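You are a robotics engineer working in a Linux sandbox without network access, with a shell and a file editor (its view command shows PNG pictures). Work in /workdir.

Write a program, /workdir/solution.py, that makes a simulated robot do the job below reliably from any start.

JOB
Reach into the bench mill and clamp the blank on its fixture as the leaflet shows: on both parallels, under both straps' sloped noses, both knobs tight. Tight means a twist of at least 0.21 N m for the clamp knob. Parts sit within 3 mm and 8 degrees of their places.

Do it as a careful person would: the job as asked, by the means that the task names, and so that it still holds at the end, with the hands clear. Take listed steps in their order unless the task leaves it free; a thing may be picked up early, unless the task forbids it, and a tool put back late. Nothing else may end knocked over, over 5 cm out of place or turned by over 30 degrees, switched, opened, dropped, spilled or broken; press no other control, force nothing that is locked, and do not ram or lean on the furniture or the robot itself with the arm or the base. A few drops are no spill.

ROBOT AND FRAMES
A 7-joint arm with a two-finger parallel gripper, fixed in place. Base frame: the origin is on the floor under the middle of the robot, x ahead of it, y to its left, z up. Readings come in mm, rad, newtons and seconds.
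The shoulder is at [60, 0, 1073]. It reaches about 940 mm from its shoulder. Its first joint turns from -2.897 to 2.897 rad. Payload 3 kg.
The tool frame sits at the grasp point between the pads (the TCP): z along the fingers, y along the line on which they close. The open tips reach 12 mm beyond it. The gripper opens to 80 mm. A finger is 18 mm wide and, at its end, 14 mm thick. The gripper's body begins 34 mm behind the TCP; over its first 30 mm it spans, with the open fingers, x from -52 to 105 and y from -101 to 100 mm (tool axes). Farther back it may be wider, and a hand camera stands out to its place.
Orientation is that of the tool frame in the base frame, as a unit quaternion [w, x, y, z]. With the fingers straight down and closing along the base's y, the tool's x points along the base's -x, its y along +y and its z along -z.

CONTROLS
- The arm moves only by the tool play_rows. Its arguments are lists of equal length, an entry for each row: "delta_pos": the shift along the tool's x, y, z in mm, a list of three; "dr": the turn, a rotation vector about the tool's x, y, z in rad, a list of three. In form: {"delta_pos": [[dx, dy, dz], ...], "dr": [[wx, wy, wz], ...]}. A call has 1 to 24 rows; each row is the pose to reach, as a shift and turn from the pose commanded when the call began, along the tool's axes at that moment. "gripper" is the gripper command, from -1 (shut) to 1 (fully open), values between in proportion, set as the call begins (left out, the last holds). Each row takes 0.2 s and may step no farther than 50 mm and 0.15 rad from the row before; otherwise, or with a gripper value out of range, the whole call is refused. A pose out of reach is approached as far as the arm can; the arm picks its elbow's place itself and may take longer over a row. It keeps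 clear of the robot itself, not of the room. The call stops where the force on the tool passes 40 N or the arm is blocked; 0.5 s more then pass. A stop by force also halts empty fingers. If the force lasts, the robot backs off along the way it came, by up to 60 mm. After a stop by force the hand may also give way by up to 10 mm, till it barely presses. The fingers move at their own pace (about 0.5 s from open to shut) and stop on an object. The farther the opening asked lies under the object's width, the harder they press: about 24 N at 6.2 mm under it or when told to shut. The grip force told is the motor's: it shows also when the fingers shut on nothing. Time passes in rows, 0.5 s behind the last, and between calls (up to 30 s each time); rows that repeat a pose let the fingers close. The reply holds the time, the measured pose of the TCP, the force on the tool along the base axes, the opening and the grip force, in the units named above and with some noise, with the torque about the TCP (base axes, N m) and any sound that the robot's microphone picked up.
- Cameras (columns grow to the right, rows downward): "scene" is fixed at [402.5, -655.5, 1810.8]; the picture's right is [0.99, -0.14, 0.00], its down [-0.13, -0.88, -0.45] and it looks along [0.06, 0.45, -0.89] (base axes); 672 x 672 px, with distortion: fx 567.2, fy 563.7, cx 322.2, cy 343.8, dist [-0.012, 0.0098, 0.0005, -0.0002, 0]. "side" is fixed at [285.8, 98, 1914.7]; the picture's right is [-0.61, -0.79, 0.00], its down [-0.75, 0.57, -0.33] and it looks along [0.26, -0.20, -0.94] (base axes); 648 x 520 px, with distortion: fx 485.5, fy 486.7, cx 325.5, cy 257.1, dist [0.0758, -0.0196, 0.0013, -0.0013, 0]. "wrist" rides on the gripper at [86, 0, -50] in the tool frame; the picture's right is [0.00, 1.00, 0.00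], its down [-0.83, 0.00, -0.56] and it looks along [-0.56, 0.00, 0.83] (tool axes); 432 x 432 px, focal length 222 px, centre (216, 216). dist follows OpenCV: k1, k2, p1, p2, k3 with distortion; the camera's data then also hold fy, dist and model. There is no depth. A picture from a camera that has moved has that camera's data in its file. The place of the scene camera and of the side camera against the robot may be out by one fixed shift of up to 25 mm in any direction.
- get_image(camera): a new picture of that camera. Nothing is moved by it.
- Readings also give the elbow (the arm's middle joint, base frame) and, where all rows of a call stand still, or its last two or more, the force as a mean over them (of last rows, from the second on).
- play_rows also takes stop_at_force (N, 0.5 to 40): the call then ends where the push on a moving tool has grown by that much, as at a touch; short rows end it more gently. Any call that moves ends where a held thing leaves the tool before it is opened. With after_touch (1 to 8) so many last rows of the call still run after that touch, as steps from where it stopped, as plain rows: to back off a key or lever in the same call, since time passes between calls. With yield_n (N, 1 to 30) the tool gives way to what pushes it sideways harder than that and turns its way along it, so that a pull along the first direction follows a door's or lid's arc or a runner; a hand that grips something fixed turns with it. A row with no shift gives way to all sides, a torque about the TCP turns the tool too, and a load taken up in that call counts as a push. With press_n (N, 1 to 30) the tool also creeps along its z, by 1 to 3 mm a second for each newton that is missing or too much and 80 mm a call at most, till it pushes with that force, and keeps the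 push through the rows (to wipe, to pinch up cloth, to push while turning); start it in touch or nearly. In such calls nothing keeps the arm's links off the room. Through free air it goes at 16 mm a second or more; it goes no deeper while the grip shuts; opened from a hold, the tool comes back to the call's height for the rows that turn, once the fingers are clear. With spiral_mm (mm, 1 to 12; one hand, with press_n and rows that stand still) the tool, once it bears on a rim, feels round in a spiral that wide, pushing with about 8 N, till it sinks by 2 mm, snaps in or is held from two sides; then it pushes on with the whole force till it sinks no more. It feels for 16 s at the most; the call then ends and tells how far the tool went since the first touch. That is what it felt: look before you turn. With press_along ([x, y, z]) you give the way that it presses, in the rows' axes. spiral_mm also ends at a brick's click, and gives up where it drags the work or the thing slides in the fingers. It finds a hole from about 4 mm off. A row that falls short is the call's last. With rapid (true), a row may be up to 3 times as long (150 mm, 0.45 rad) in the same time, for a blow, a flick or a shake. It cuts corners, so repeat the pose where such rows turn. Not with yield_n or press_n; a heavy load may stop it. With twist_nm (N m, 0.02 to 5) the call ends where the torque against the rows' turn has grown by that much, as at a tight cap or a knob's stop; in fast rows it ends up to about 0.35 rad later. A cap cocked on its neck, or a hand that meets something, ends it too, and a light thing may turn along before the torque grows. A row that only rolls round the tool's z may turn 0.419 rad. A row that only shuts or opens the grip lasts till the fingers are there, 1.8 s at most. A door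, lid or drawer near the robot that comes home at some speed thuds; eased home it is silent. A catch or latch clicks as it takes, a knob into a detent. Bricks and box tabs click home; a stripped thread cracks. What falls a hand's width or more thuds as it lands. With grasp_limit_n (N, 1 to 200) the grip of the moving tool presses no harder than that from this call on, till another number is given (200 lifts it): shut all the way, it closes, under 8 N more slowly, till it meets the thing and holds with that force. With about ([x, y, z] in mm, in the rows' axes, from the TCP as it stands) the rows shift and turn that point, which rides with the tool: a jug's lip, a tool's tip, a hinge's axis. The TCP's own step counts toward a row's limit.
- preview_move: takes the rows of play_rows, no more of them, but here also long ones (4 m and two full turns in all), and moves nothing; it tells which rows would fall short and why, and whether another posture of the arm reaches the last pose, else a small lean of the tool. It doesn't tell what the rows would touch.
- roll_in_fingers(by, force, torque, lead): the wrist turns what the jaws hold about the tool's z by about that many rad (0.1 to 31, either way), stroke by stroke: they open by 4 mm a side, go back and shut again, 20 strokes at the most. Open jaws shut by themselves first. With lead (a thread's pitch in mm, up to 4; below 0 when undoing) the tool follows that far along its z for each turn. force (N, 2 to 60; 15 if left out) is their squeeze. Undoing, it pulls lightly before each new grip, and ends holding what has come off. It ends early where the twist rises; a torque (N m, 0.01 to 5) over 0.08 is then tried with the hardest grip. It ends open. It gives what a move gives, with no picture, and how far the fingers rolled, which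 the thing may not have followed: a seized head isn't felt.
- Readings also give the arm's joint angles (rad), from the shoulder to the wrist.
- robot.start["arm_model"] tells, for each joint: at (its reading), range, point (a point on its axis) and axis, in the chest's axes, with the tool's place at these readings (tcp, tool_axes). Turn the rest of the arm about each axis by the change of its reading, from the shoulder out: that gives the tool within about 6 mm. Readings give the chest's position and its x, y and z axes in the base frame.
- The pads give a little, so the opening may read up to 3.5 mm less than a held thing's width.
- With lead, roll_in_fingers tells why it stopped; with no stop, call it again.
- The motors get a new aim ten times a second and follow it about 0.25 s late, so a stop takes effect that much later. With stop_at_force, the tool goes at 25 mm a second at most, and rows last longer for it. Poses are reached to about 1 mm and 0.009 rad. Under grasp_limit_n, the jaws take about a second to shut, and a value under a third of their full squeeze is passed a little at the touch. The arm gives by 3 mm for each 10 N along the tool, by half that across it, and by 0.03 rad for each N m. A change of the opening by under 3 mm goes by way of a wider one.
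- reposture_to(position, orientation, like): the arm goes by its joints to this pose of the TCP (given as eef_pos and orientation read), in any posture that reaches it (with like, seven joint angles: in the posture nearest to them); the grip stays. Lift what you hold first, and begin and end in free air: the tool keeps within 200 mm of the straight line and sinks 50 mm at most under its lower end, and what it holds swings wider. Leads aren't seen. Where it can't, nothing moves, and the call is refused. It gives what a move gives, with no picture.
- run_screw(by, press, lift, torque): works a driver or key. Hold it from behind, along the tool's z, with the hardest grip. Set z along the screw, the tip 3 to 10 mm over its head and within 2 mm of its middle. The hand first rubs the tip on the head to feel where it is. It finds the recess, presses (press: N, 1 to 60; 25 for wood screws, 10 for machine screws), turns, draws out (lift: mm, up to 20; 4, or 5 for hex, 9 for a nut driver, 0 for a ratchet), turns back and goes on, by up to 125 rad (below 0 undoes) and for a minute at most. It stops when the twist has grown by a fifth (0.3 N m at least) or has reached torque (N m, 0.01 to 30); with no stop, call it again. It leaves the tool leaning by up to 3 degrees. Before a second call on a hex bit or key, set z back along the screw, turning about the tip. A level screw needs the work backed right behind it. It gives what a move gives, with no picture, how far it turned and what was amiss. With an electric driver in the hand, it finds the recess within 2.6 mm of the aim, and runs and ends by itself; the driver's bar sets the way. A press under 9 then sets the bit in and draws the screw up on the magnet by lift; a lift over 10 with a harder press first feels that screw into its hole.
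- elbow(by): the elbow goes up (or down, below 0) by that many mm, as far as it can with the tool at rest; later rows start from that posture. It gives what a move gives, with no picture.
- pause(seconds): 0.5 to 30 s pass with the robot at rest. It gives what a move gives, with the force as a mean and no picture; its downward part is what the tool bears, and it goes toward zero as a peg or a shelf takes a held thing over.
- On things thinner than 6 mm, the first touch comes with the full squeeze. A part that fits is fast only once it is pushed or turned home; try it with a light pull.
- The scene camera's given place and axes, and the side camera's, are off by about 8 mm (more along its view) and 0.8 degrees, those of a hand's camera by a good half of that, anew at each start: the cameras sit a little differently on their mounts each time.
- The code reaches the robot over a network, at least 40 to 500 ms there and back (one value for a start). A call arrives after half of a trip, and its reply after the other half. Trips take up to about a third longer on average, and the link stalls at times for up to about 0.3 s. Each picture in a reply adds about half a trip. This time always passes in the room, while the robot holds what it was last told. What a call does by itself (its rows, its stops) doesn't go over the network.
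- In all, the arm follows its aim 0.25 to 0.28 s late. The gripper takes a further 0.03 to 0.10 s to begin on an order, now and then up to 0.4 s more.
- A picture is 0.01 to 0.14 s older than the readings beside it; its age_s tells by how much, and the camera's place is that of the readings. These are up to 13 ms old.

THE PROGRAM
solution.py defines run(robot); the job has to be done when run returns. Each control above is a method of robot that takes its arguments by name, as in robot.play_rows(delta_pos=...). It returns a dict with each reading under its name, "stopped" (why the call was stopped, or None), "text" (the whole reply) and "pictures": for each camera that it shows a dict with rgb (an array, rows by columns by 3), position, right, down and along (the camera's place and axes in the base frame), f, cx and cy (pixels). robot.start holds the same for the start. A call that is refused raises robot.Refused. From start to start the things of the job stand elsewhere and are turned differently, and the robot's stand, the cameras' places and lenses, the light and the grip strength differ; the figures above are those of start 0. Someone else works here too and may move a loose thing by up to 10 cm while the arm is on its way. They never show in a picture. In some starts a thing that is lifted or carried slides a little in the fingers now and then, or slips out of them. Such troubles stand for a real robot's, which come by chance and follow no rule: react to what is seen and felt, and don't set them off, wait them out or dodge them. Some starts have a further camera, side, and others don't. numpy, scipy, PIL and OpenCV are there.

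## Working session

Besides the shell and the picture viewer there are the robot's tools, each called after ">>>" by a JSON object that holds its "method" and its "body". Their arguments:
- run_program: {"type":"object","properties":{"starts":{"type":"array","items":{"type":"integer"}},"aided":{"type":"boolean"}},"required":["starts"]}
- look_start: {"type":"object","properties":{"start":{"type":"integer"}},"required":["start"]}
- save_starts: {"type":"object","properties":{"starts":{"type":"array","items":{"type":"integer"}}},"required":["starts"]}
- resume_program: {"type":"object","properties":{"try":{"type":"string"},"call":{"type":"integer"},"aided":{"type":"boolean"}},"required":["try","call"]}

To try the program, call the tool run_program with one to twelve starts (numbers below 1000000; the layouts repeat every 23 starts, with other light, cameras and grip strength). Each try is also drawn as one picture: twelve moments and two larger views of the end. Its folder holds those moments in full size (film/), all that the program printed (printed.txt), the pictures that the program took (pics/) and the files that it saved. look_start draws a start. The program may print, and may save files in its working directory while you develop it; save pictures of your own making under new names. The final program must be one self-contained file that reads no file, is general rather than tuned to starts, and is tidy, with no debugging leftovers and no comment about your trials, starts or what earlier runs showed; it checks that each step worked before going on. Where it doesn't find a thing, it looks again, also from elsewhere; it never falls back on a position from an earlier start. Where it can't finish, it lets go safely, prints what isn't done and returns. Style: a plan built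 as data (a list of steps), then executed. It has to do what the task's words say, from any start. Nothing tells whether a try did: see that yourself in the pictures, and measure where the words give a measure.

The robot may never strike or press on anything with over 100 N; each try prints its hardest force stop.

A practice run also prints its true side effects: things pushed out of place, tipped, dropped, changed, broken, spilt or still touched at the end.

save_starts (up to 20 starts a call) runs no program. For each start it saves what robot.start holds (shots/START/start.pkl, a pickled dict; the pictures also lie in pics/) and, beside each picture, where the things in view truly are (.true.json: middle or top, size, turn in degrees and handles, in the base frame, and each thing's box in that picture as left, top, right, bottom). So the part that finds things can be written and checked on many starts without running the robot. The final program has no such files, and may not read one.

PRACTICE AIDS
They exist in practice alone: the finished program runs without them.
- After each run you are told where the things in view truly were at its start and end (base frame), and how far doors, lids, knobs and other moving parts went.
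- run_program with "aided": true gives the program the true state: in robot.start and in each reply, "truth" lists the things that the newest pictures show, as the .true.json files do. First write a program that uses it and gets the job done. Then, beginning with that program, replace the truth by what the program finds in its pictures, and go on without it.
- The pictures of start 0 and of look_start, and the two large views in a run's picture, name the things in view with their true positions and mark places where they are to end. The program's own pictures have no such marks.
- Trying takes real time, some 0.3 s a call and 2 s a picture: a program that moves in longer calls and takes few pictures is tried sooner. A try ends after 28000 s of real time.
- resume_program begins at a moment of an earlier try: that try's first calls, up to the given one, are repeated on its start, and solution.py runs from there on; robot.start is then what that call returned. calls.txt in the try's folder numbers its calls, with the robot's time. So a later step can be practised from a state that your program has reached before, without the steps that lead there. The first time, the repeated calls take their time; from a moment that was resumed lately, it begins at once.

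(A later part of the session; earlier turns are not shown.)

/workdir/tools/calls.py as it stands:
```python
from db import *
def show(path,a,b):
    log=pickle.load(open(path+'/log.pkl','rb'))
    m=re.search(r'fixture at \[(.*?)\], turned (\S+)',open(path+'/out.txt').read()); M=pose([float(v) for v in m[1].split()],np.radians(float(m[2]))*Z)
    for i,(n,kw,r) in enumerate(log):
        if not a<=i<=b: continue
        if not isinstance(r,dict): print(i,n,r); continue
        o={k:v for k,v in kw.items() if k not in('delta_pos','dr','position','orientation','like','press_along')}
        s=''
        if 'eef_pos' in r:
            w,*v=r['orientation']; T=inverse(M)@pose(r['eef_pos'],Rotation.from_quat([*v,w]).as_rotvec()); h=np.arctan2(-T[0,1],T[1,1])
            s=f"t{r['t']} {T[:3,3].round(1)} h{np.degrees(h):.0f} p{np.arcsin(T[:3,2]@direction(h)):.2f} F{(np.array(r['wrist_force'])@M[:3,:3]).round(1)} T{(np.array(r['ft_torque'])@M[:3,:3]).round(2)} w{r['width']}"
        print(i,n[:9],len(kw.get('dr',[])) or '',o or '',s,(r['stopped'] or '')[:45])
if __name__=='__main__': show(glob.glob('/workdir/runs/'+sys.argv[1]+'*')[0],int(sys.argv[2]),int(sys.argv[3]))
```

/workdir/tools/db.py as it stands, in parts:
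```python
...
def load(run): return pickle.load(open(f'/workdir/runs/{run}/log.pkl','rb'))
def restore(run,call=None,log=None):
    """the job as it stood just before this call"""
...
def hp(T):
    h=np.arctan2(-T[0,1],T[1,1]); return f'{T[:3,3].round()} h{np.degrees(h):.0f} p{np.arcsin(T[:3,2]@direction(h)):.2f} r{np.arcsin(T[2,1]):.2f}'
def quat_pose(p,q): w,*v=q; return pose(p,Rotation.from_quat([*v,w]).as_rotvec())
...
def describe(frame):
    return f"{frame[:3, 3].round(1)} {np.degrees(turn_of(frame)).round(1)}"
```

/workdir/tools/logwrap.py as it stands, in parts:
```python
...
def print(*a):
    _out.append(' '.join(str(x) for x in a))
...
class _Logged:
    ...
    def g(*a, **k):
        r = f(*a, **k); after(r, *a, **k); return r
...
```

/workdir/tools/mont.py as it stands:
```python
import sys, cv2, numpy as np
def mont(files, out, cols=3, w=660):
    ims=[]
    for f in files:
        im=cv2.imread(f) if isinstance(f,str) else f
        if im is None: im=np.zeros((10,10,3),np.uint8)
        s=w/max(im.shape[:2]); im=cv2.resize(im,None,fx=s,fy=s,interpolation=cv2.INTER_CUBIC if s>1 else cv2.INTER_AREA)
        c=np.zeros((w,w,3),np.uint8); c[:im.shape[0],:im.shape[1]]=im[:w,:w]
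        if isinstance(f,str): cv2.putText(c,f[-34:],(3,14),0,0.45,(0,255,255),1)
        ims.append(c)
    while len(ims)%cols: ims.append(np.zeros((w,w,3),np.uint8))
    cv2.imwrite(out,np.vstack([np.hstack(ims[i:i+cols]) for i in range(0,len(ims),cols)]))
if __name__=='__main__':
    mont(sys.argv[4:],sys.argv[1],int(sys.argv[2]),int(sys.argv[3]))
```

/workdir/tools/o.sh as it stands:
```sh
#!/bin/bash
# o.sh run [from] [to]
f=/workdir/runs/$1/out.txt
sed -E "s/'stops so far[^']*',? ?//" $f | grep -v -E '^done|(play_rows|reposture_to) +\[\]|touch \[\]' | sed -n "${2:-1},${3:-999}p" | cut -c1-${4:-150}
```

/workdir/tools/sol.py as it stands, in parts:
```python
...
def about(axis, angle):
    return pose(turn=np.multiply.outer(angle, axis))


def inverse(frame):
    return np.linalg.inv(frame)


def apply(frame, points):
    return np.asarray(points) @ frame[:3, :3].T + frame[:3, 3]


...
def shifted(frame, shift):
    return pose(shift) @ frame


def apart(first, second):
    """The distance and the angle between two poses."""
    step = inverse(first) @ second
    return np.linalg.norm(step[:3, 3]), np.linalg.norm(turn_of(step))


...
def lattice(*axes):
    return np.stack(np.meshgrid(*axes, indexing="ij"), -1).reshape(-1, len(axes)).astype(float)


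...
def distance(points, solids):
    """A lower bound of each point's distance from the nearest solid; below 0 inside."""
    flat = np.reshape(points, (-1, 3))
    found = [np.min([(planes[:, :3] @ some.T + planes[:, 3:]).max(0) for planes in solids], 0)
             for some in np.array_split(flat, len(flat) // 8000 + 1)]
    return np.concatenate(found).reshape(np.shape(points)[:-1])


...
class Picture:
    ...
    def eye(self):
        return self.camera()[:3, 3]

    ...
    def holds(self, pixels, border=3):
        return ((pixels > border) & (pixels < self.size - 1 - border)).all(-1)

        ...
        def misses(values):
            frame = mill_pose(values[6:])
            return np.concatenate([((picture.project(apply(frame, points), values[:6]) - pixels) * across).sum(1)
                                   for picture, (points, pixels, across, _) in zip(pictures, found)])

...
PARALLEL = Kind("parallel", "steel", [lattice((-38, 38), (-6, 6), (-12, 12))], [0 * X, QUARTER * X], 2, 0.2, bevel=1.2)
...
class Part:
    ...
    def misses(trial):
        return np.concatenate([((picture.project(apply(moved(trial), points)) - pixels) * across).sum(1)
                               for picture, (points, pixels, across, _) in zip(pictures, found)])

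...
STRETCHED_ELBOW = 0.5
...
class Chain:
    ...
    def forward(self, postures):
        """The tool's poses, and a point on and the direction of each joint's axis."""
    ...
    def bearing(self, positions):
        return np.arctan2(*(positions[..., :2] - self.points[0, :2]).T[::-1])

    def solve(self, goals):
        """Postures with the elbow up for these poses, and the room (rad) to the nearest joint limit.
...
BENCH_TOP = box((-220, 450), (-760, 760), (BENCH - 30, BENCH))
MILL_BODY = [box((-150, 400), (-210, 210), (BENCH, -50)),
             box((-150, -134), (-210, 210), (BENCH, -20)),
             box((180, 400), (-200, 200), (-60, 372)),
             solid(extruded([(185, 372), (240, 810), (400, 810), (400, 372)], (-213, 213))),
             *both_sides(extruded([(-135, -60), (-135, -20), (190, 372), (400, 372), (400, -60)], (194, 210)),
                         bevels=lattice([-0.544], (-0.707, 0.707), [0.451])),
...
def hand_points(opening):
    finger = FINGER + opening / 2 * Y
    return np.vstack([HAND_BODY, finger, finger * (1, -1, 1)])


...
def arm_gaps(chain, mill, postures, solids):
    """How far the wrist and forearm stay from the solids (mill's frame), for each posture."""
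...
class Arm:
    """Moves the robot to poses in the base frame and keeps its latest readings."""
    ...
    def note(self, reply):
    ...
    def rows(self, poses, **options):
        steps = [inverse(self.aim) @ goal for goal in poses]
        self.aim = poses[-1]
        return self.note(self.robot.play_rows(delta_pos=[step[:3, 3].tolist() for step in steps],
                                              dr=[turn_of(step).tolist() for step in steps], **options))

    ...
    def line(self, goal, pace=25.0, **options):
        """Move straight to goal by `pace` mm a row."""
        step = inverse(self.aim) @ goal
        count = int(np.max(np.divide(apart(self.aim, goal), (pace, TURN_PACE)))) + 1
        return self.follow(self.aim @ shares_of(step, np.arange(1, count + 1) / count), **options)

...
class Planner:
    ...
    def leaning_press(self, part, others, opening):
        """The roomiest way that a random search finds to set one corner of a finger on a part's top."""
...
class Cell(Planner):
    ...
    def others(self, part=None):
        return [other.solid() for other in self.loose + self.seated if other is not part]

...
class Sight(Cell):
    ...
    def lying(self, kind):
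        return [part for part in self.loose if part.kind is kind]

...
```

```bash
cd /workdir; python3 tools/calls.py 032_start123 80 140 | cut -c1-170; python3 tools/calls.py 032_start131 211 217 | cut -c1-170; cat tools/pic.py
```

```text
80 reposture   t184.6 [-105.1  130.5  120. ] h-140 p0.01 F[-0.3 -1.3  1. ] T[-0.01 -0.01  0.  ] w79.7 
81 play_rows 4  t186.0 [-150.7  237.2  123.1] h-131 p0.01 F[-0.1  0.1  0.2] T[ 0.02  0.01 -0.02] w79.7 
82 play_rows 11  t189.0 [ 72.2 236.2 159.9] h-91 p0.63 F[0.6 0.5 1. ] T[-0.01  0.01  0.01] w79.7 
83 reposture   t190.3 [ 72.9 237.8 159.9] h-91 p0.63 F[ 0.5 -0.1  0.6] T[0.   0.   0.03] w79.7 
84 play_rows 5  t192.0 [ 73.8 236.8  26.9] h-91 p0.63 F[-0.2 -0.1  0. ] T[ 0.01 -0.03  0.  ] w79.7 
85 get_image  {'camera': 'wrist'}  
86 play_rows 4  t193.9 [108.3 227.4  -8.4] h-91 p0.63 F[0.1 0.  0. ] T[ 0.01  0.02 -0.03] w79.7 
87 play_rows 2  t195.1 [118.9 224.5 -14.1] h-91 p0.63 F[-0.1  1.1  0.2] T[-0.02 -0.01  0.02] w79.7 stopped in row 2: the force on the tool passe
88 play_rows 3 {'gripper': 1.0} t205.6 [118.7 224.6 -14.2] h-91 p0.63 F[ 0.4  0.4 -0.9] T[-0.01 -0.01 -0.04] w79.7 
89 play_rows 4  t207.4 [ 75.7 239.   91.2] h-91 p0.62 F[ 0.2 -0.2 -0.2] T[-0.02  0.02 -0.02] w79.7 
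90 play_rows 3  t208.7 [ 75.9 238.6  26.5] h-91 p0.62 F[-0.8 -0.8  0.2] T[-0.03  0.01 -0.02] w79.7 
91 get_image  {'camera': 'wrist'}  
92 play_rows 4  t210.7 [110.7 229.2  -9.4] h-91 p0.62 F[ 0.4  0.1 -0.1] T[0. 0. 0.] w79.7 
93 play_rows 2  t211.8 [124.7 226.8 -16.8] h-91 p0.62 F[-0.1  0.8 -1.4] T[-0.    0.03  0.02] w79.7 
94 play_rows 14 {'stop_at_force': 2} t214.0 [124.  225.5 -25. ] h-91 p0.62 F[-0.1 -0.   0.5] T[ 0.01  0.01 -0.02] w79.7 stopped in row 8: the force on the tool chang
95 play_rows 9 {'press_n': 8.0} t216.5 [ 95.9 230.8 -36.8] h-92 p0.60 F[ 4.7 -1.8  9.3] T[ 0.27  0.47 -0.1 ] w79.7 
96 play_rows 9 {'press_n': 8.0} t219.0 [ 66.2 235.7 -36.8] h-92 p0.60 F[ 4.6 -1.5  7.3] T[ 0.3   0.47 -0.04] w79.7 
97 play_rows 2  t220.1 [ 64.  235.4 -33.2] h-91 p0.62 F[ 1.   0.  -0.7] T[ 0.01 -0.01 -0.02] w79.7 
98 play_rows 4  t221.6 [ 20.4 246.1   9.6] h-91 p0.62 F[-0.3 -0.3  0.3] T[ 0.02 -0.04 -0.01] w79.7 
99 get_image  {'camera': 'wrist'}  
100 play_rows 3 {'gripper': 1.0} t223.3 [ 20.8 245.9   9.6] h-91 p0.62 F[ 0.5  0.1 -0.1] T[ 0.01  0.01 -0.01] w79.7 
101 play_rows 11  t226.4 [ 20.6 340.1  62.1] h-142 p-0.00 F[ 0.1 -0.2  0.5] T[ 0.01  0.02 -0.01] w79.7 
102 reposture   t227.8 [ 20.3 339.9  60.5] h-141 p0.00 F[ 0.4 -0.1  0.2] T[-0.04 -0.04  0.  ] w79.7 
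103 play_rows 16  t231.8 [ 22.4 339.3  59.2] h105 p-0.03 F[0.2 0.1 1.5] T[0.01 0.01 0.01] w79.7 
104 play_rows 16  t235.6 [ 20.9 340.   59.9] h-0 p0.20 F[-0.1 -0.5  0.3] T[ 0.01 -0.02  0.05] w79.7 
105 reposture   t237.6 [ 19.9 340.2  60. ] h-0 p0.20 F[-0.1 -0.1  0. ] T[-0.02  0.01  0.  ] w79.7 
106 get_image  {'camera': 'wrist'}  
107 play_rows 5  t240.3 [-101.2  399.2  110. ] h-0 p-0.00 F[0.6 0.1 0.5] T[-0.04 -0.    0.  ] w79.7 
108 get_image  {'camera': 'wrist'}  
109 play_rows 6  t242.9 [-100.   258.4  199.5] h-0 p0.00 F[-0.4  0.2  1. ] T[-0.01  0.01 -0.01] w79.7 
110 get_image  {'camera': 'wrist'}  
111 play_rows 3 {'gripper': -1.0} t257.0 [-100.1  258.7  199.2] h-0 p0.00 F[-0.3  0.4 -0.2] T[ 0.01 -0.01  0.  ] w0.0 
112 play_rows 18  t261.6 [-103.1  260.1  204.9] h125 p0.00 F[-0.4 -0.2  0.2] T[-0.01  0.01  0.  ] w0.0 
113 play_rows 18  t265.9 [-104.8  259.2  210.1] h-116 p-0.01 F[-0.5 -0.1 -1. ] T[0.01 0.01 0.03] w0.0 
114 reposture   t267.8 [-104.7  258.8  210.4] h-116 p0.01 F[ 0.5  0.4 -0.8] T[ 0.   -0.03 -0.01] w0.0 
115 play_rows 9  t270.3 [ 69.5 240.9  -5.4] h-92 p0.58 F[ 0.1  0.2 -0.1] T[-0.01 -0.01  0.02] w0.0 
116 reposture   t271.6 [ 68.5 239.9  -7.1] h-92 p0.58 F[0.6 0.4 0. ] T[-0.01 -0.02  0.  ] w0.0 
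117 get_image  {'camera': 'wrist'}  
118 play_rows 3  t273.4 [104.7 231.6 -42. ] h-91 p0.58 F[ 0.1  0.6 -0.9] T[-0.01  0.02  0.02] w0.0 
119 play_rows 2  t274.5 [117.5 227.5 -49.7] h-91 p0.59 F[ 0.7  3.  -0.6] T[-0.17  0.04 -0.05] w0.0 
120 play_rows 14 {'stop_at_force': 2} t275.6 [117.  227.2 -49.7] h-91 p0.59 F[-0.4  0.2 -1.3] T[-0.01 -0.01 -0.02] w0.0 stopped in row 2: the force on the tool chang
121 play_rows 11 {'press_n': 8.0} t278.5 [ 79.3 233.9 -65.4] h-92 p0.57 F[ 2.4 -0.7  3. ] T[ 0.12  0.25 -0.07] w0.0 
122 play_rows 2  t279.6 [ 78.4 233.8 -59.6] h-91 p0.58 F[-0.2 -0.5 -0.4] T[0.04 0.01 0.02] w0.0 
123 play_rows 4  t281.4 [ 33.2 245.  -18.6] h-91 p0.58 F[-0.7 -0.  -0.4] T[ 0.01 -0.05 -0.01] w0.0 
124 get_image  {'camera': 'wrist'}  
125 play_rows 3 {'gripper': 1.0} t283.8 [ 33.1 245.1 -18.8] h-91 p0.59 F[ 0.  -0.7 -0.1] T[-0.01  0.04 -0.01] w80.0 
126 play_rows 9  t286.6 [ 19.  339.9  57.6] h-125 p-0.00 F[ 0.8 -0.4 -0.2] T[ 0.01 -0.02  0.01] w80.0 
127 reposture   t287.9 [ 20.5 339.8  59.7] h-125 p-0.00 F[-0.5  0.1 -1.2] T[ 0.   -0.01  0.02] w80.0 
128 play_rows 18  t292.2 [ 22.6 340.1  60.5] h110 p-0.04 F[-0.3 -0.  -0.4] T[-0.01  0.01  0.02] w80.0 
129 play_rows 17  t296.3 [ 20.2 340.   59.9] h-0 p0.20 F[ 0.2 -0.2  0.7] T[-0.03  0.03 -0.01] w80.0 
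130 reposture   t298.4 [ 19.8 339.7  59.7] h-0 p0.20 F[ 0.1 -1.1 -1.7] T[-0.02 -0.05 -0.02] w80.0 
131 get_image  {'camera': 'wrist'}  
132 play_rows 3 {'gripper': 1.0} t309.1 [ 19.9 340.   59.9] h-0 p0.20 F[ 0.8  0.4 -0.1] T[ 0.04 -0.01  0.  ] w80.0 
133 play_rows 17  t313.3 [ 21.8 339.6  59.2] h117 p-0.05 F[-0.1 -0.   0.4] T[-0.03 -0.   -0.02] w80.0 
134 play_rows 17  t317.4 [ 19.2 339.5  59.9] h-131 p0.00 F[-0.3 -0.4  0.3] T[-0.01  0.02  0.  ] w80.0 
135 reposture   t319.3 [ 20.2 340.   60.7] h-131 p0.00 F[ 0.2 -1.1 -0.2] T[0.01 0.02 0.01] w80.0 
136 play_rows 10  t322.0 [ 67.  242.6  10.5] h-93 p0.56 F[-0.4  0.4  0.3] T[-0.01  0.01  0.01] w80.0 
137 reposture   t323.5 [ 68.6 242.5  10.3] h-92 p0.56 F[-0.7 -0.1  0.2] T[ 0.01  0.01 -0.02] w80.0 
138 get_image  {'camera': 'wrist'}  
139 play_rows 3 {'gripper': 1.0} t326.8 [ 68.3 242.8  10.4] h-92 p0.56 F[ 0.1  1.1 -0.5] T[-0.05 -0.02  0.02] w80.0 
140 play_rows 10  t329.7 [ 21.2 339.6  59.6] h-131 p0.00 F[0.2 0.5 0.2] T[ 0.03 -0.01  0.02] w80.0 
211 reposture   t434.2 [ -79.6 -319.2  -15.8] h149 p0.00 F[ 0.8  0.1 -0.2] T[0. 0. 0.] w37.9 
212 get_image  {'camera': 'wrist'}  
213 play_rows 3  t437.1 [ -78.8 -320.9  -49.8] h150 p-0.00 F[ 0.1 -0.1  0. ] T[ 0.03 -0.01  0.02] w37.9 
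214 play_rows 10 {'stop_at_force': 4.0} t439.9 [ -78.1 -320.2  -85.4] h150 p-0.00 F[-0.1  0.1  0.6] T[ 0.    0.   -0.02] w37.9 stopped in row 10: the force on the tool pa
215 play_rows 2  t441.1 [ -78.  -320.   -84.5] h150 p-0.00 F[-0.6  0.3 -0.4] T[-0.01  0.05 -0.01] w37.9 
216 play_rows 3 {'gripper': -1.0} t442.6 [ -78.8 -319.9  -84.7] h150 p-0.00 F[ 0.4  0.1 -0.3] T[0.03 0.01 0.01] w23.9 
217 play_rows 7  t444.7 [ -78.  -319.8  -15.6] h150 p-0.00 F[-0.   0.4 -1.7] T[-0.03 -0.04 -0.01] w23.9 
"""pic.py out cols width run:call ... : montage of the wrist pictures taken at (or last before) these calls"""
import sys,pickle,cv2,numpy as np
from mont import mont
logs={};ims=[]
for a in sys.argv[4:]:
    if ':' in a: run,c=a.split(':')
    else: c=a
    log=logs.setdefault(run,None) or pickle.load(open(f'/workdir/runs/{run}/log.pkl','rb')); logs={run:log}
    i=int(c) if int(c)>=0 else len(log)+int(c)
    while not(log[i][0]=='get_image'): i-=1
    im=np.ascontiguousarray(list(log[i][2]['pictures'].values())[0]['rgb'][...,2::-1]); cv2.putText(im,f'{run}:{i}',(3,12),0,.4,(0,255,255)); ims.append(im)
mont(ims,'/workdir/view/'+sys.argv[1],int(sys.argv[2]),int(sys.argv[3]))
```

View /workdir/runs/032_start123/film.png

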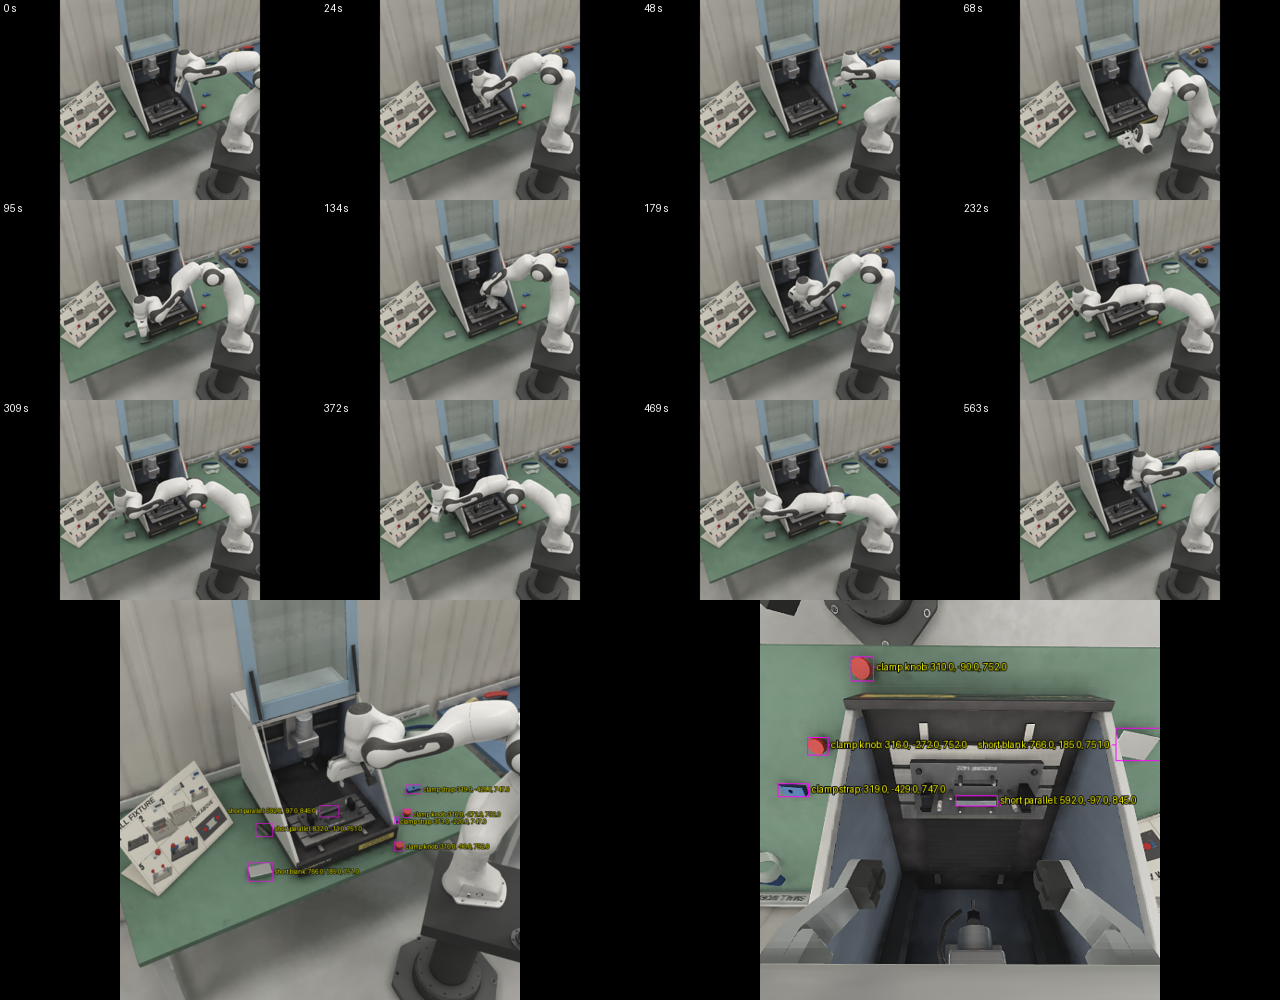

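```bash
cd /workdir; ls -d runs/*start{8,31,54,77,100} 2>/dev/null; for r in 029_start100 021_start77; do echo $r; tools/o.sh $r | sed -n '/drag parallel \[14/,/seat blank/p' | grep -v -E "refined|alikes|brought|lowered|gripped" | head -42 | cut -c1-100; done
```

```text
runs/007_start8
runs/017_start54
runs/021_start77
runs/029_start100
029_start100
drag parallel [141. 225. -88.] [121. 228. -88.] 154 w 0.0 t 155.4
drag parallel [142. 226. -88.] [122. 229. -88.] 154 w 0.0 t 187.7
   touched [-3.9  1.8 -4.3] [-0.1 -0.5 -0.2]
   dragged [-17.7   3.4  -7.8] [0.8, -0.4, 6.3]
drag parallel [128. 221. -88.] [ 88. 228. -88.] 144 w 0.0 t 230.9
drag parallel [128. 222. -88.] [108. 225. -88.] 149 w 0.0 t 285.6
drag parallel [129. 222. -88.] [ 74. 246. -88.] 141 w 0.0 t 310.8
drag parallel [129. 222. -88.] [ 89. 227. -88.] 145 w 0.0 t 326.0
   touched [-1.9  5.9 -1.6] [ 0.  -0.1 -0.2]
   dragged [-39.    7.1 -10.3] [3.4, -0.7, 8.7]
drag parallel [ 89. 237. -94.] [ 29. 243. -94.] 131 w 0.0 t 346.9
drag parallel [ 89. 238. -94.] [ 29. 238. -94.] 131 w 0.0 t 361.9
   touched [-0.   0.1  0.9] [-0.   0.2  0.1]
   dragged [-59.1   1.4  -0.3] [1.6, -0.6, 8.0]
drag parallel [ 29. 239. -94.] [  9. 239. -94.] 141 w 0.0 t 387.2
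   touched [ 0.6 -0.4  0.3] [ 0.  -0.2 -0.3]
   dragged [-18.9   1.3  -0.3] [0.9, -1.0, 7.6]
drag parallel [  9. 239. -94.] [ -4. 254. -94.] 137 w 0.0 t 405.1
   touched [-0.2  1.2  1.8] [ 0.2 -0.2  0. ]
   dragged [-11.3  16.8   0.1] [0.0, -0.2, 8.4]
drag parallel [ -2. 255. -94.] [-42. 255. -94.] 119 w 0.0 t 423.9
   touched [ 0.3 -0.4  0.6] [-0.1 -0.1 -0.1]
   dragged [-38.3   1.1  -0.2] [2.4, -1.9, 8.7]
drag parallel [-42. 256. -94.] [-141.  239.  -94.] 64 w 0.0 t 452.3
   touched [-0.  -0.1  0.8] [0.  0.4 0.2]
   dragged [-47.6  -7.1  -0.1] [3.7, -1.2, 7.7]
   dragged [-98.8 -15.4  -0.1] [-0.5, -0.8, 8.8]
carry parallel [-140.  239.  -94.] [-120.  360.  -87.] 41 w 76.0 t 473.1
seat parallel [-123.  362.  -88.] [-17.   0.   5.] 5 w 12.0 t 512.7
   seen [ 0.2  0.5 -1. ] [ 0.9 -0.2  0.4] 0.63
seat blank [-51. 319. -89.] [ 0.  0. 28.] 2 w 48.0 t 558.1
021_start77
drag parallel [144. 225. -88.] [124. 228. -88.] 154 w 0.0 t 158.2
drag parallel [142. 226. -88.] [ 87. 250. -88.] 144 w 0.0 t 190.3
   touched [-1.9  3.2 -3.5] [-0.  -0.3 -0.2]
drag parallel [134. 229. -94.] [ 85. 263. -94.] 141 w 0.0 t 213.4
   touched [-0.4  0.4 -0.2] [-0.3 -0.   0.1]
   dragged [-24.2  18.   -0.7] [-2.1, -1.4, 9.3]
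   dragged [-47.2  34.3  -8.9] [-0.3, -4.3, 6.4]
drag parallel [102. 247. -94.] [ 83. 254. -94.] 136 w 0.0 t 237.3
   touched [0.  0.2 0.1] [ 0.2  0.2 -0.3]
   dragged [-18.5   7.1  -0.5] [1.1, -1.1, 9.7]
drag parallel [ 83. 252. -94.] [ 63. 254. -94.] 132 w 0.0 t 259.3
   touched [ 0.1  0.8 -0. ] [-0.1  0.1 -0.2]
   dragged [-18.7   2.9  -0.2] [-0.2, -2.0, 9.2]
drag parallel [ 63. 255. -94.] [-37. 255. -94.] 112 w 0.0 t 290.1
   touched [-0.  -1.   0.4] [ 0.1 -0.   0.1]
   dragged [-49.3   0.2  -0.4] [2.4, -1.2, 7.2]
   dragged [-98.7   0.1  -0.5] [2.0, -2.3, 8.8]
drag parallel [-36. 255. -94.] [-56. 255. -94.] 113 w 0.0 t 317.2
   touched [-0.5 -0.6  0.1] [ 0.2 -0.   0.1]
   dragged [-18.5   2.    0.1] [1.7, 0.0, 8.1]
drag parallel [-56. 257. -94.] [-154.  240.  -94.] 65 w 0.0 t 360.9
   touched [-0.6  0.1 -0.8] [-0.2  0.1  0. ]
   dragged [-47.6  -7.7   0. ] [1.9, -1.3, 7.5]
   dragged [-98.1 -16.7  -0.2] [1.4, -0.1, 6.5]
carry parallel [-153.  238.  -94.] [-160.  320.  -87.] 50 w 76.0 t 384.6
seat parallel [-162.  322.  -88.] [-17.   0.   5.] 5 w 12.0 t 423.9
   seen [ 0.3  0.6 -1. ] [ 0.4 -0.3  0.7] 0.65
seat blank [-57. 322. -89.] [ 0.  0. 28.] 2 w 48.0 t 468.0
```

```bash
cd /workdir/tools; export OMP_NUM_THREADS=1 OPENBLAS_NUM_THREADS=1; cat > /tmp/k1.py <<'E'
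from db import *
import time
run='032_start123'; log=load(run)
j=restore(run,85,log)
part=j.lying(PARALLEL)[0]; print(describe(part.frame)); o=j.others(part)
print(j.chain.limits.round(2).tolist())
for op in (0,80):
    t=time.time(); g,room=j.leaning_press(part,o,op); T=part.frame@g.holds[0]
    q,r=j.chain.solve(j.mill@T)
    pts=apply(T,hand_points(op)); d=distance(pts,MILL_BODY); k=np.argsort(d)[:3]
    tips=apply(T,lattice((-9,9),(-14-op/2,14+op/2),[12])); 
    print(op,round(room,1),hp(T),'q',q[0].round(2),r.round(2),'arm',arm_gaps(j.chain,j.mill,q,j.furniture).round(1),'hand',d[k].round(1),hand_points(op)[k].round().tolist(),'tip',tips[tips[:,2].argmin()].round(1),round(time.time()-t))
for i in (86,87,92,93,94,95,118,119,120,121):
    r=log[i][2]; T=inverse(j.mill)@quat_pose(r['eef_pos'],r['orientation']); op=r['width']; q=np.array(r['joint angles'])
    pts=apply(T,hand_points(op)); d=distance(pts,MILL_BODY); k=np.argsort(d)[:2]; tips=apply(T,lattice((-9,9),(-14-op/2,14+op/2),[12]))
    print(i,hp(T),q.round(2),'arm',arm_gaps(j.chain,j.mill,q[None],j.furniture).round(1),'hand',d[k].round(1),hand_points(op)[k].round().tolist(),'tip',tips[tips[:,2].argmin()].round(1))
print(log[87][2]['text'][:700])
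E
PYTHONPATH=$PYTHONPATH:. timeout 300 python3 /tmp/k1.py; python3 pic.py a.png 4 330 032_start123:85 106 131 138 >/dev/null; cat x_wall.py | head -30
```

```text
[140.8 225.9 -88. ] [  -0.    -0.  -173.3]
[[-2.86, 2.86], [-1.73, 1.73], [-2.86, 2.86], [0.5, 3.04], [-2.86, 2.86], [-0.58, 3.12], [-3.65, 2.08]]
0 0.9 [108. 226. -56.] h-90 p0.63 r0.60 q [ 0.19  1.43  0.    0.55 -0.78  1.51 -3.34] [0.05] arm [5.5] hand [1. 1. 1.] [[-52.0, 26.0, -46.0], [-52.0, 13.0, -46.0], [-52.0, 0.0, -46.0]] tip [105.2 226.4 -76. ] 3
80 0.7 [121. 226. -23.] h-91 p0.62 r0.98 q [ 0.21  1.3   0.    0.82 -1.09  1.46 -2.96] [0.32] arm [3.] hand [0.8 0.8 0.9] [[-9.0, 54.0, 12.0], [-9.0, 49.0, 12.0], [-9.0, 45.0, 12.0]] tip [103.8 226.2 -76. ] 3
86 [108. 227.  -8.] h-91 p0.63 r0.98 [ 0.25  1.22 -0.04  0.91 -1.04  1.45 -2.94] arm [18.2] hand [2.7 2.7] [[-9.0, 54.0, 12.0], [-9.0, 49.0, 12.0]] tip [ 90.8 227.8 -61.5]
87 [119. 225. -14.] h-91 p0.63 r0.98 [ 0.24  1.26 -0.05  0.86 -1.05  1.44 -2.96] arm [8.1] hand [-0.1 -0.1] [[-9.0, 54.0, 12.0], [-9.0, 49.0, 12.0]] tip [101.3 224.9 -67.2]
92 [110. 229.  -9.] h-91 p0.62 r0.94 [ 0.24  1.23 -0.04  0.89 -1.02  1.44 -2.98] arm [17.9] hand [4.1 4.2] [[-9.0, 54.0, 12.0], [-9.0, 49.0, 12.0]] tip [ 91.  230.1 -61.8]
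93 [124. 227. -17.] h-91 p0.62 r0.94 [ 0.23  1.29 -0.05  0.8  -1.01  1.44 -3.01] arm [5.2] hand [1.8 1.8] [[-9.0, 54.0, 12.0], [-52.0, 26.0, -46.0]] tip [105.1 227.7 -69.2]
94 [124. 226. -25.] h-91 p0.62 r0.94 [ 0.23  1.3  -0.05  0.8  -1.01  1.44 -3.  ] arm [0.9] hand [0.5 0.5] [[-9.0, 54.0, 12.0], [-52.0, 26.0, -46.0]] tip [104.4 226.4 -77.4]
95 [ 96. 231. -37.] h-92 p0.60 r0.94 [ 0.26  1.26 -0.04  0.9  -1.    1.43 -2.94] arm [15.2] hand [5.3 5.4] [[-9.0, 54.0, 12.0], [-9.0, 49.0, 12.0]] tip [ 76.  232.3 -89.1]
118 [105. 232. -42.] h-91 p0.58 r0.62 [ 0.2   1.3  -0.03  0.76 -0.77  1.42 -3.27] arm [7.1] hand [3.8 4. ] [[-52.0, 26.0, -46.0], [-52.0, 13.0, -46.0]] tip [101.9 232.6 -62.3]
119 [117. 228. -50.] h-91 p0.59 r0.62 [ 0.19  1.38 -0.04  0.65 -0.76  1.44 -3.31] arm [1.4] hand [-0.1  0.1] [[-52.0, 26.0, -46.0], [-52.0, 13.0, -46.0]] tip [114.6 228.4 -70. ]
120 [117. 227. -50.] h-91 p0.59 r0.62 [ 0.19  1.38 -0.04  0.64 -0.76  1.44 -3.31] arm [1.3] hand [-0.   0.1] [[-52.0, 26.0, -46.0], [-52.0, 13.0, -46.0]] tip [114.2 228.1 -70. ]
121 [ 79. 234. -65.] h-92 p0.57 r0.61 [ 0.22  1.26 -0.02  0.87 -0.77  1.37 -3.2 ] arm [7.] hand [5.4 5.7] [[-52.0, 26.0, -46.0], [-52.0, 13.0, -46.0]] tip [ 76.2 235.1 -85.7]
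t: 195.1
eef_pos: [823.0, -10.3, 826.3]
orientation: [0.519, 0.831, 0.18, -0.085]
wrist_force: [0.7, 0.8, 0.2]
ft_torque: [-0.02, 0.01, 0.02]
width: 79.7
grasp_force: 0.1
joint angles: [0.239, 1.258, -0.049, 0.864, -1.047, 1.445, -2.96]
elbow: [376.8, 74.9, 1091.8]
joints allow a turn about the tool's z of: [5.236, -0.698]
chest position: [0.0, 0.0, 1072.9]
chest axes: [[1.0, 0.0, 0.0], [0.0, 1.0, 0.0], [0.0, 0.0, 1.0]]
stops so far: 1, the hardest at 40 N
stopped in row 2: the force on the tool passed its limit at 40 N (the readings are from after the stop); the commanded pose is now the measured one
def run(robot):
    cell = Cell(robot); cell.find_fixture(); print('MILL', cell.mill[:3,3].round(2).tolist(), turn_of(cell.mill)[2].round(5), cell.arm.mount.round(4).tolist())
    for v in [((-230,215,-10),0,0.6),((-210,300,-20),-0.7,0.5),((-165,330,-10),-QUARTER,0.5),((-20,320,-20),-0.9,0.4),((-230,-215,-10),0,0.6),((-210,-300,-20),0.7,0.5),((-165,-330,-10),QUARTER,0.5),((40,-320,-10),1.2,0.5),((-230,0,-10),0,0.4)]:
        goals = cell.reachable([cell.hand_at(*v)],15)
        print(v,len(goals))
        for g in goals:
            try: cell.travel(g); cell.arm.look()
            except Trouble as e: print(e)
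```

View /workdir/view/a.png

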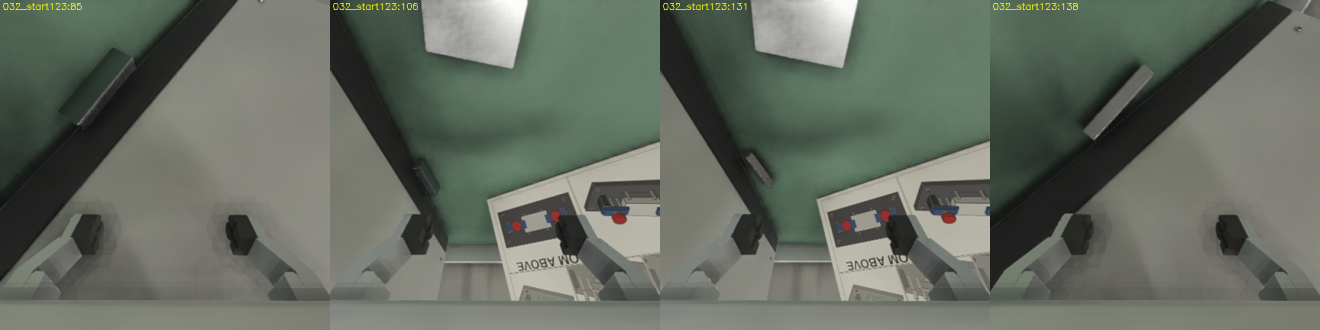

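```bash
cd /workdir/tools; export OMP_NUM_THREADS=1 OPENBLAS_NUM_THREADS=1; cat > /tmp/k2.py <<'E'
from db import *
import sol,time
run='032_start123'; log=load(run)
j=restore(run,85,log)
part=j.lying(PARALLEL)[0]; o=j.others(part)
def solve(self, goals, sw):
        goals = np.array(goals).reshape(-1, 4, 4)
        heading = np.arctan2(-goals[:, 0, 1], goals[:, 1, 1])
        middle, free = self.limits[6].mean(), [0, 1, 3, 4, 5, 6]
        postures = np.tile([0, 0.9, sw, 1.2, 0, 1.0, 0], (len(goals), 1))
        postures[:, 0] = self.bearing(goals[:, :3, 3])-0.4*sw
        postures[:, 6] = (postures[:, 0] - heading - middle + np.pi) % (2 * np.pi) - np.pi + middle
        for _ in range(25):
            error, rates = self.misses(postures, goals)
            if abs(error).max() < 1e-4: break
            rates = rates[:, free]
            step = np.linalg.solve(rates @ rates.transpose(0, 2, 1) + 1e-3 * np.eye(6), rates @ error[..., None])
            postures[:, free] += np.clip(step[..., 0], -0.3, 0.3)
            postures[:, 3] = np.maximum(postures[:, 3], STRETCHED_ELBOW)
        room = np.minimum(postures - self.limits[:, 0], self.limits[:, 1] - postures).min(1)
        error = abs(error).max(1)
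        return postures, np.where(error < 1e-3, room, -0.07 - error)
def balls(q):
    tool, points, axes = j.chain.forward(q)
    elbow, wrist, side = points[:, 3], points[:, 5], axes[:, 5]
    b = [(tool[:, :3, 3] - back * tool[:, :3, 2], 48) for back in (135, 170, 205, 245)]
    b += [(wrist + share * (elbow - wrist), 58) for share in (0, 0.5, 0.7, 0.9)]
    b += [(wrist + share * (elbow - wrist) + out * side, 52) for share, out in ((0, 80), (0.15, 75), (0.33, 55))]
    return np.array([distance(apply(inverse(j.mill), c), j.furniture+[BENCH_TOP])[0] - r for c, r in b]).round()
def one(sw):
  j.chain.solve=lambda g: solve(j.chain,g,sw); s=''
  for op in (0,80):
    g,room=j.leaning_press(part,o,op); T=part.frame@g.holds[0]
    q,r=j.chain.solve(j.mill@T)
    tips=apply(T,lattice((-9,9),(-14-op/2,14+op/2),[12])); 
    s+=f"{sw} {op} room {room:.1f} {hp(T)} q {q[0].round(1)} {r.round(2)} {balls(q)} tip {tips[tips[:,2].argmin()].round()}\n"
  return s
from multiprocessing import Pool
np.set_printoptions(linewidth=200)
for s in Pool(2).imap(one,(-1.5,-1,-0.5,0,0.5,1,1.5,2.2)): print(s,end='')
E
PYTHONPATH=$PYTHONPATH:. timeout 500 python3 /tmp/k2.py
```

```text
-1.5 0 room -1.6 [119. 228. -56.] h-93 p0.55 r0.58 q [ 0.5  1.7 -1.5  0.5  0.8  1.5 -3.6] [-0.01] [ 44.  63.  82. 104.  10.  53.  95. 120.  52.   9.  19.] tip [115. 230. -76.]
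-1.5 80 room -1.1 [148. 228. -30.] h-90 p0.57 r0.70 q [ 0.5  1.7 -1.5  0.5  0.7  1.4 -3.6] [-0.] [ 43.  62.  80. 102.   5.  57.  91. 115.  42.  -4.  12.] tip [116. 229. -76.]
-1 0 room 0.8 [114. 227. -56.] h-90 p0.62 r0.61 q [ 0.5  1.6 -1.   0.6  0.2  1.4 -3.5] [0.06] [ 47.  67.  87. 111.  13.  59. 100. 126.  45.   9.  26.] tip [111. 227. -76.]
-1 80 room 1.2 [129. 226. -26.] h-90 p0.64 r0.84 q [ 0.6  1.5 -1.   0.7  0.   1.3 -3.4] [0.19] [ 48.  69.  90. 113.  12.  77. 112. 148.  33.   5.  35.] tip [104. 226. -76.]
-0.5 0 room 0.8 [113. 227. -56.] h-89 p0.63 r0.59 q [ 0.3  1.5 -0.5  0.5 -0.3  1.4 -3.5] [0.05] [ 47.  68.  88. 111.  11.  63.  95. 123.  36.   6.  29.] tip [110. 227. -76.]
-0.5 80 room 0.7 [122. 228. -23.] h-85 p0.68 r0.98 q [ 0.5  1.3 -0.5  0.9 -0.7  1.3 -3.1] [0.41] [ 47.  67.  87. 110.   6.  87. 127. 171.   4.   3.  52.] tip [104. 226. -76.]
0 0 room -0.5 [119. 228. -56.] h-91 p0.58 r0.61 q [ 0.2  1.4  0.   0.5 -0.8  1.5 -3.3] [0.04] [ 45.  65.  84. 106.   4.  55.  84. 127.  24.  -2.  27.] tip [116. 229. -76.]
0 80 room 0.3 [124. 226. -22.] h-91 p0.60 r1.00 q [ 0.2  1.3  0.   0.8 -1.1  1.4 -2.9] [0.34] [ 47.  67.  88. 111.   9.  75. 115. 143.   2.   1.  44.] tip [108. 227. -76.]
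0.5 0 room -44.4 [127. 230. -56.] h-85 p0.63 r0.64 q [ 0.   1.5  0.5  0.5 -1.3  1.6  2.9] [-0.87] [ 46.  66.  85. 107.   3.  55.  83. 117.  17. -11.  21.] tip [124. 230. -76.]
0.5 80 room -41.1 [141. 243. -29.] h-70 p0.84 r0.74 q [ 0.1  1.5  0.5  0.5 -1.6  1.6  2.9] [-0.8] [ 58.  77.  96. 117.  13.  57.  92. 114.  16. -16.  19.] tip [114. 230. -76.]
1 0 room -37.7 [116. 229. -56.] h-81 p0.68 r0.50 q [-0.1  1.6  1.   0.5 -1.8  1.7  2.8] [-0.73] [ 46.  66.  86. 108.   5.  54.  82. 119.  22.  -3.  27.] tip [111. 228. -76.]
1 80 room -53.6 [127. 226. -24.] h-87 p0.73 r0.91 q [-0.   1.6  1.   0.5 -2.1  1.8  3.1] [-1.05] [ 53.  75.  97. 122.  20.  57.  98. 117.  24.  -5.  24.] tip [106. 223. -76.]
1.5 0 room -28.7 [134. 234. -56.] h-71 p0.74 r0.49 q [-0.1  1.7  1.5  0.5 -2.4  1.7  2.6] [-0.55] [ 48.  66.  85. 106.   2.  53.  81. 109.  20. -15.  14.] tip [129. 231. -76.]
1.5 80 room -34.5 [141. 240. -29.] h-66 p0.92 r0.73 q [-0.1  1.8  1.5  0.5 -2.6  1.8  2.7] [-0.67] [ 58.  77.  97. 120.  15.  55.  87. 115.  23. -18.  10.] tip [115. 224. -76.]
2.2 0 room -4.6 [136. 234. -56.] h-72 p0.74 r0.51 q [-0.   1.9  2.2  0.5 -3.1  1.8  2.5] [-0.07] [ 48.  66.  85. 106.   5.  45.  87. 108.  31. -12.   8.] tip [132. 231. -76.]
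2.2 80 room -4.6 [147. 243. -32.] h-70 p0.78 r0.63 q [-0.   1.9  2.2  0.5 -3.2  1.8  2.6] [-0.07] [ 55.  74.  92. 113.  10.  49.  90. 111.  33. -11.   9.] tip [115. 229. -76.]
```

```bash
cd /workdir; cp solution.py /tmp/sol_keep.py; cd tools; cat > /tmp/k1.py <<'E'
from db import *
run='032_start123'; log=load(run); j=restore(run,94,log)
s=open('/workdir/tools/sol.py').read()
s+=f'''
MILL=np.array({j.mill.tolist()})
def run(robot):
    import pickle
    arm=Arm.__new__(Arm); arm.robot=robot; arm.aim=np.eye(4); arm.held_width=0; arm.note(robot.start); arm.aim=arm.tool
    out=[]; R=MILL[:3,:3]; home=shifted(arm.aim,R@[-4,3,3]); arm.line(home)
    for way in ([1,0,0],):
      for extra in (0,0.12,-0.15):
        base=home@about(X,extra)
        arm.line(shifted(base,R@[-15,0,8])); 
        for k in range(-3,16):
            goal=shifted(base,R@(np.array(way)*3.0*k+[0,0,4*(extra!=0)])); r=arm.rows([goal]*2,stop_at_force=6)
            out.append((extra,k,goal,r)); 
            if r['stopped'] or apart(goal,arm.tool)[0]>3: break
        arm.line(shifted(base,R@[-15,0,8]))
    pickle.dump(out,open('probe.pkl','wb'))
'''
open('/workdir/solution.py','w').write(s)
E
PYTHONPATH=$PYTHONPATH:. timeout 300 python3 /tmp/k1.py; sed -n 93,94p ../runs/032_start123/calls.txt
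```

```text
93 211.8 s play_rows
94 214.0 s play_rows
```

>>> {"method": "resume_program", "body": {"try": "032_start123", "call": 93, "aided": true}}

```text
start 123: the program ran to its end; ended at 248 s after 33 calls; force stops 0; side effects: none; picture: runs/033_start123/film.png
truly, at the start (base frame, mm): short blank middle [769.0, 176.0, 751.0], turned 41.0 degrees; short parallel middle [531.0, 98.0, 752.0], turned -146.0 degrees; clamp strap middle [373.0, -220.0, 747.0], turned -161.0 degrees; short parallel middle [840.0, -26.0, 752.0], turned 141.0 degrees; clamp strap middle [319.0, -429.0, 747.0], turned 40.0 degrees; clamp knob middle [316.0, -272.0, 752.0], turned -139.0 degrees; clamp knob middle [310.0, -90.0, 752.0], turned 17.0 degrees
truly, at the end (base frame, mm): short blank middle [769.0, 176.0, 751.0], turned 41.0 degrees; short parallel middle [590.0, -98.0, 849.0], turned 45.0 degrees; short parallel middle [840.0, -26.0, 752.0], turned 141.0 degrees; clamp strap middle [319.0, -429.0, 747.0], turned 40.0 degrees; clamp knob middle [316.0, -272.0, 752.0], turned -139.0 degrees; clamp knob middle [310.0, -90.0, 752.0], turned 17.0 degrees; fixture leaflet middle [1109.0, 169.0, 873.0], turned -104.0 degrees
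```

```bash
cd /workdir; cp /tmp/sol_keep.py solution.py; cd tools; cat > /tmp/k1.py <<'E'
from db import *
run='032_start123'; log=load(run); j=restore(run,94,log)
def balls(q):
    tool, points, axes = j.chain.forward(q)
    elbow, wrist, side = points[:, 3], points[:, 5], axes[:, 5]
    b = [(wrist + share * (elbow - wrist), 58) for share in (0,)]
    b += [(wrist + share * (elbow - wrist) + out * side, 52) for share, out in ((0, 80), (0.15, 75), (0.33, 55))]
    return np.array([distance(apply(inverse(j.mill), c), j.furniture+[BENCH_TOP])[0] - r for c, r in b]).round()
for extra,k,goal,r in pickle.load(open('../runs/033_start123/probe.pkl','rb')):
    T=inverse(j.mill)@quat_pose(r['eef_pos'],r['orientation']); op=r['width']; q=np.array(r['joint angles']); G=inverse(j.mill)@goal
    d=distance(apply(T,hand_points(op)),MILL_BODY).min(); tips=apply(T,lattice((-9,9),(-14-op/2,14+op/2),[12]))
    print(extra,k,(T-G)[:3,3].round(1),'q4',q[3],balls(q[None]),'hand',d.round(1),'tip',tips[tips[:,2].argmin()].round(),r['wrist_force'],(r['stopped'] or '')[:70])
E
PYTHONPATH=$PYTHONPATH:. timeout 300 python3 /tmp/k1.py
```

```text
0 -3 [ 0.4 -0.2 -1.1] q4 0.838 [14. 14. 13. 55.] hand 4.8 tip [ 95. 231. -70.] [-0.3, 0.5, 0.9] 
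0 -2 [ 0.2 -0.5 -1.1] q4 0.82 [14. 13. 11. 53.] hand 4.5 tip [ 98. 231. -70.] [0.8, -0.1, -0.1] 
0 -1 [-0.   0.2 -0.9] q4 0.794 [14. 13.  7. 49.] hand 5.0 tip [101. 232. -70.] [-1.2, 0.3, -0.2] 
0 0 [-0.5 -0.2 -0.8] q4 0.775 [14. 13.  5. 47.] hand 4.8 tip [103. 231. -70.] [-0.4, -0.3, 0.5] 
0 1 [-0.1 -0.5 -0.7] q4 0.752 [13. 13.  2. 43.] hand 4.4 tip [107. 231. -70.] [-0.7, -0.4, 0.6] 
0 2 [-0.  -0.9  0.2] q4 0.733 [13. 13. -0. 41.] hand 4.0 tip [110. 231. -69.] [0.6, -0.5, 0.3] 
0 3 [-0.3 -0.5  0.8] q4 0.7 [14. 15. -3. 38.] hand 4.4 tip [112. 231. -69.] [0.0, -0.2, 0.1] 
0 4 [-0.4 -1.  -0.1] q4 0.675 [13. 15. -5. 35.] hand 3.9 tip [115. 230. -69.] [0.4, 0.0, 0.1] 
0 5 [-0.5 -0.2  0.3] q4 0.621 [14. 17. -7. 31.] hand 4.7 tip [118. 231. -69.] [-0.1, -0.5, 0.2] 
0 6 [-0.3 -0.7  0.5] q4 0.579 [13. 18. -9. 27.] hand 4.2 tip [121. 231. -69.] [-0.7, -1.0, -0.6] 
0 7 [-0.5  0.   0.7] q4 0.435 [ 14.  21. -12.  18.] hand 5.0 tip [124. 231. -69.] [-0.8, -0.2, -1.1] 
0 8 [-1.6 -1.6  0.4] q4 0.44 [ 12.  20. -14.  17.] hand 3.3 tip [126. 230. -69.] [-0.3, 0.1, -0.3] 
0 9 [-2.6 -3.1 -0.1] q4 0.478 [ 11.  18. -16.  17.] hand 2.0 tip [128. 228. -69.] [0.2, -0.5, 0.0] 
0.12 -3 [-1.8 -1.6  0.6] q4 0.843 [14. 25. 23. 63.] hand -0.3 tip [ 88. 234. -62.] [0.0, 1.0, 0.1] 
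0.12 -2 [-2.1 -1.5  0.6] q4 0.824 [13. 24. 21. 61.] hand -0.1 tip [ 91. 234. -62.] [1.1, 0.4, -0.3] stopped in row 2: the force on the tool changed by as much as was aske
-0.15 -3 [-0.6 -0.5 -0.6] q4 0.901 [15.  4.  9. 55.] hand 1.4 tip [100. 226. -68.] [0.2, 0.1, -1.1] 
-0.15 -2 [-0.9  0.2  0. ] q4 0.88 [16.  4.  8. 53.] hand 2.1 tip [103. 227. -67.] [0.2, 1.2, -1.0] 
-0.15 -1 [-0.9 -0.3  0. ] q4 0.867 [16.  4.  5. 51.] hand 1.6 tip [106. 226. -67.] [0.2, 0.5, 0.2] 
-0.15 0 [-0.7 -0.4  0.4] q4 0.852 [15.  4.  2. 48.] hand 1.5 tip [109. 226. -67.] [-0.4, -1.0, 0.6] 
-0.15 1 [-1.1  0.3  0. ] q4 0.826 [15.  5. -1. 44.] hand 2.2 tip [112. 227. -67.] [0.0, -0.2, 0.6] 
-0.15 2 [-2.   0.4  0.3] q4 0.808 [15.  5. -4. 42.] hand 2.3 tip [114. 227. -67.] [-0.4, 0.3, -0.8] 
-0.15 3 [-1.3 -0.   0.9] q4 0.792 [15.  5. -6. 40.] hand 1.9 tip [118. 226. -66.] [0.4, -0.5, -0.4] 
-0.15 4 [-0.6 -0.   0.3] q4 0.756 [ 15.   6. -10.  35.] hand 1.9 tip [121. 226. -67.] [0.1, 0.2, 0.7] 
-0.15 5 [-0.8  0.1  0.5] q4 0.733 [ 14.   6. -13.  32.] hand 2.1 tip [124. 227. -67.] [0.4, 0.0, -0.8] 
-0.15 6 [-0.9  1.   0.7] q4 0.696 [ 15.   8. -16.  28.] hand 3.0 tip [127. 227. -66.] [0.5, 0.6, -0.7] 
-0.15 7 [-3.1  1.7  1.1] q4 0.681 [ 15.   8. -18.  26.] hand 3.7 tip [128. 228. -66.] [-1.1, -0.5, 0.1] 
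```

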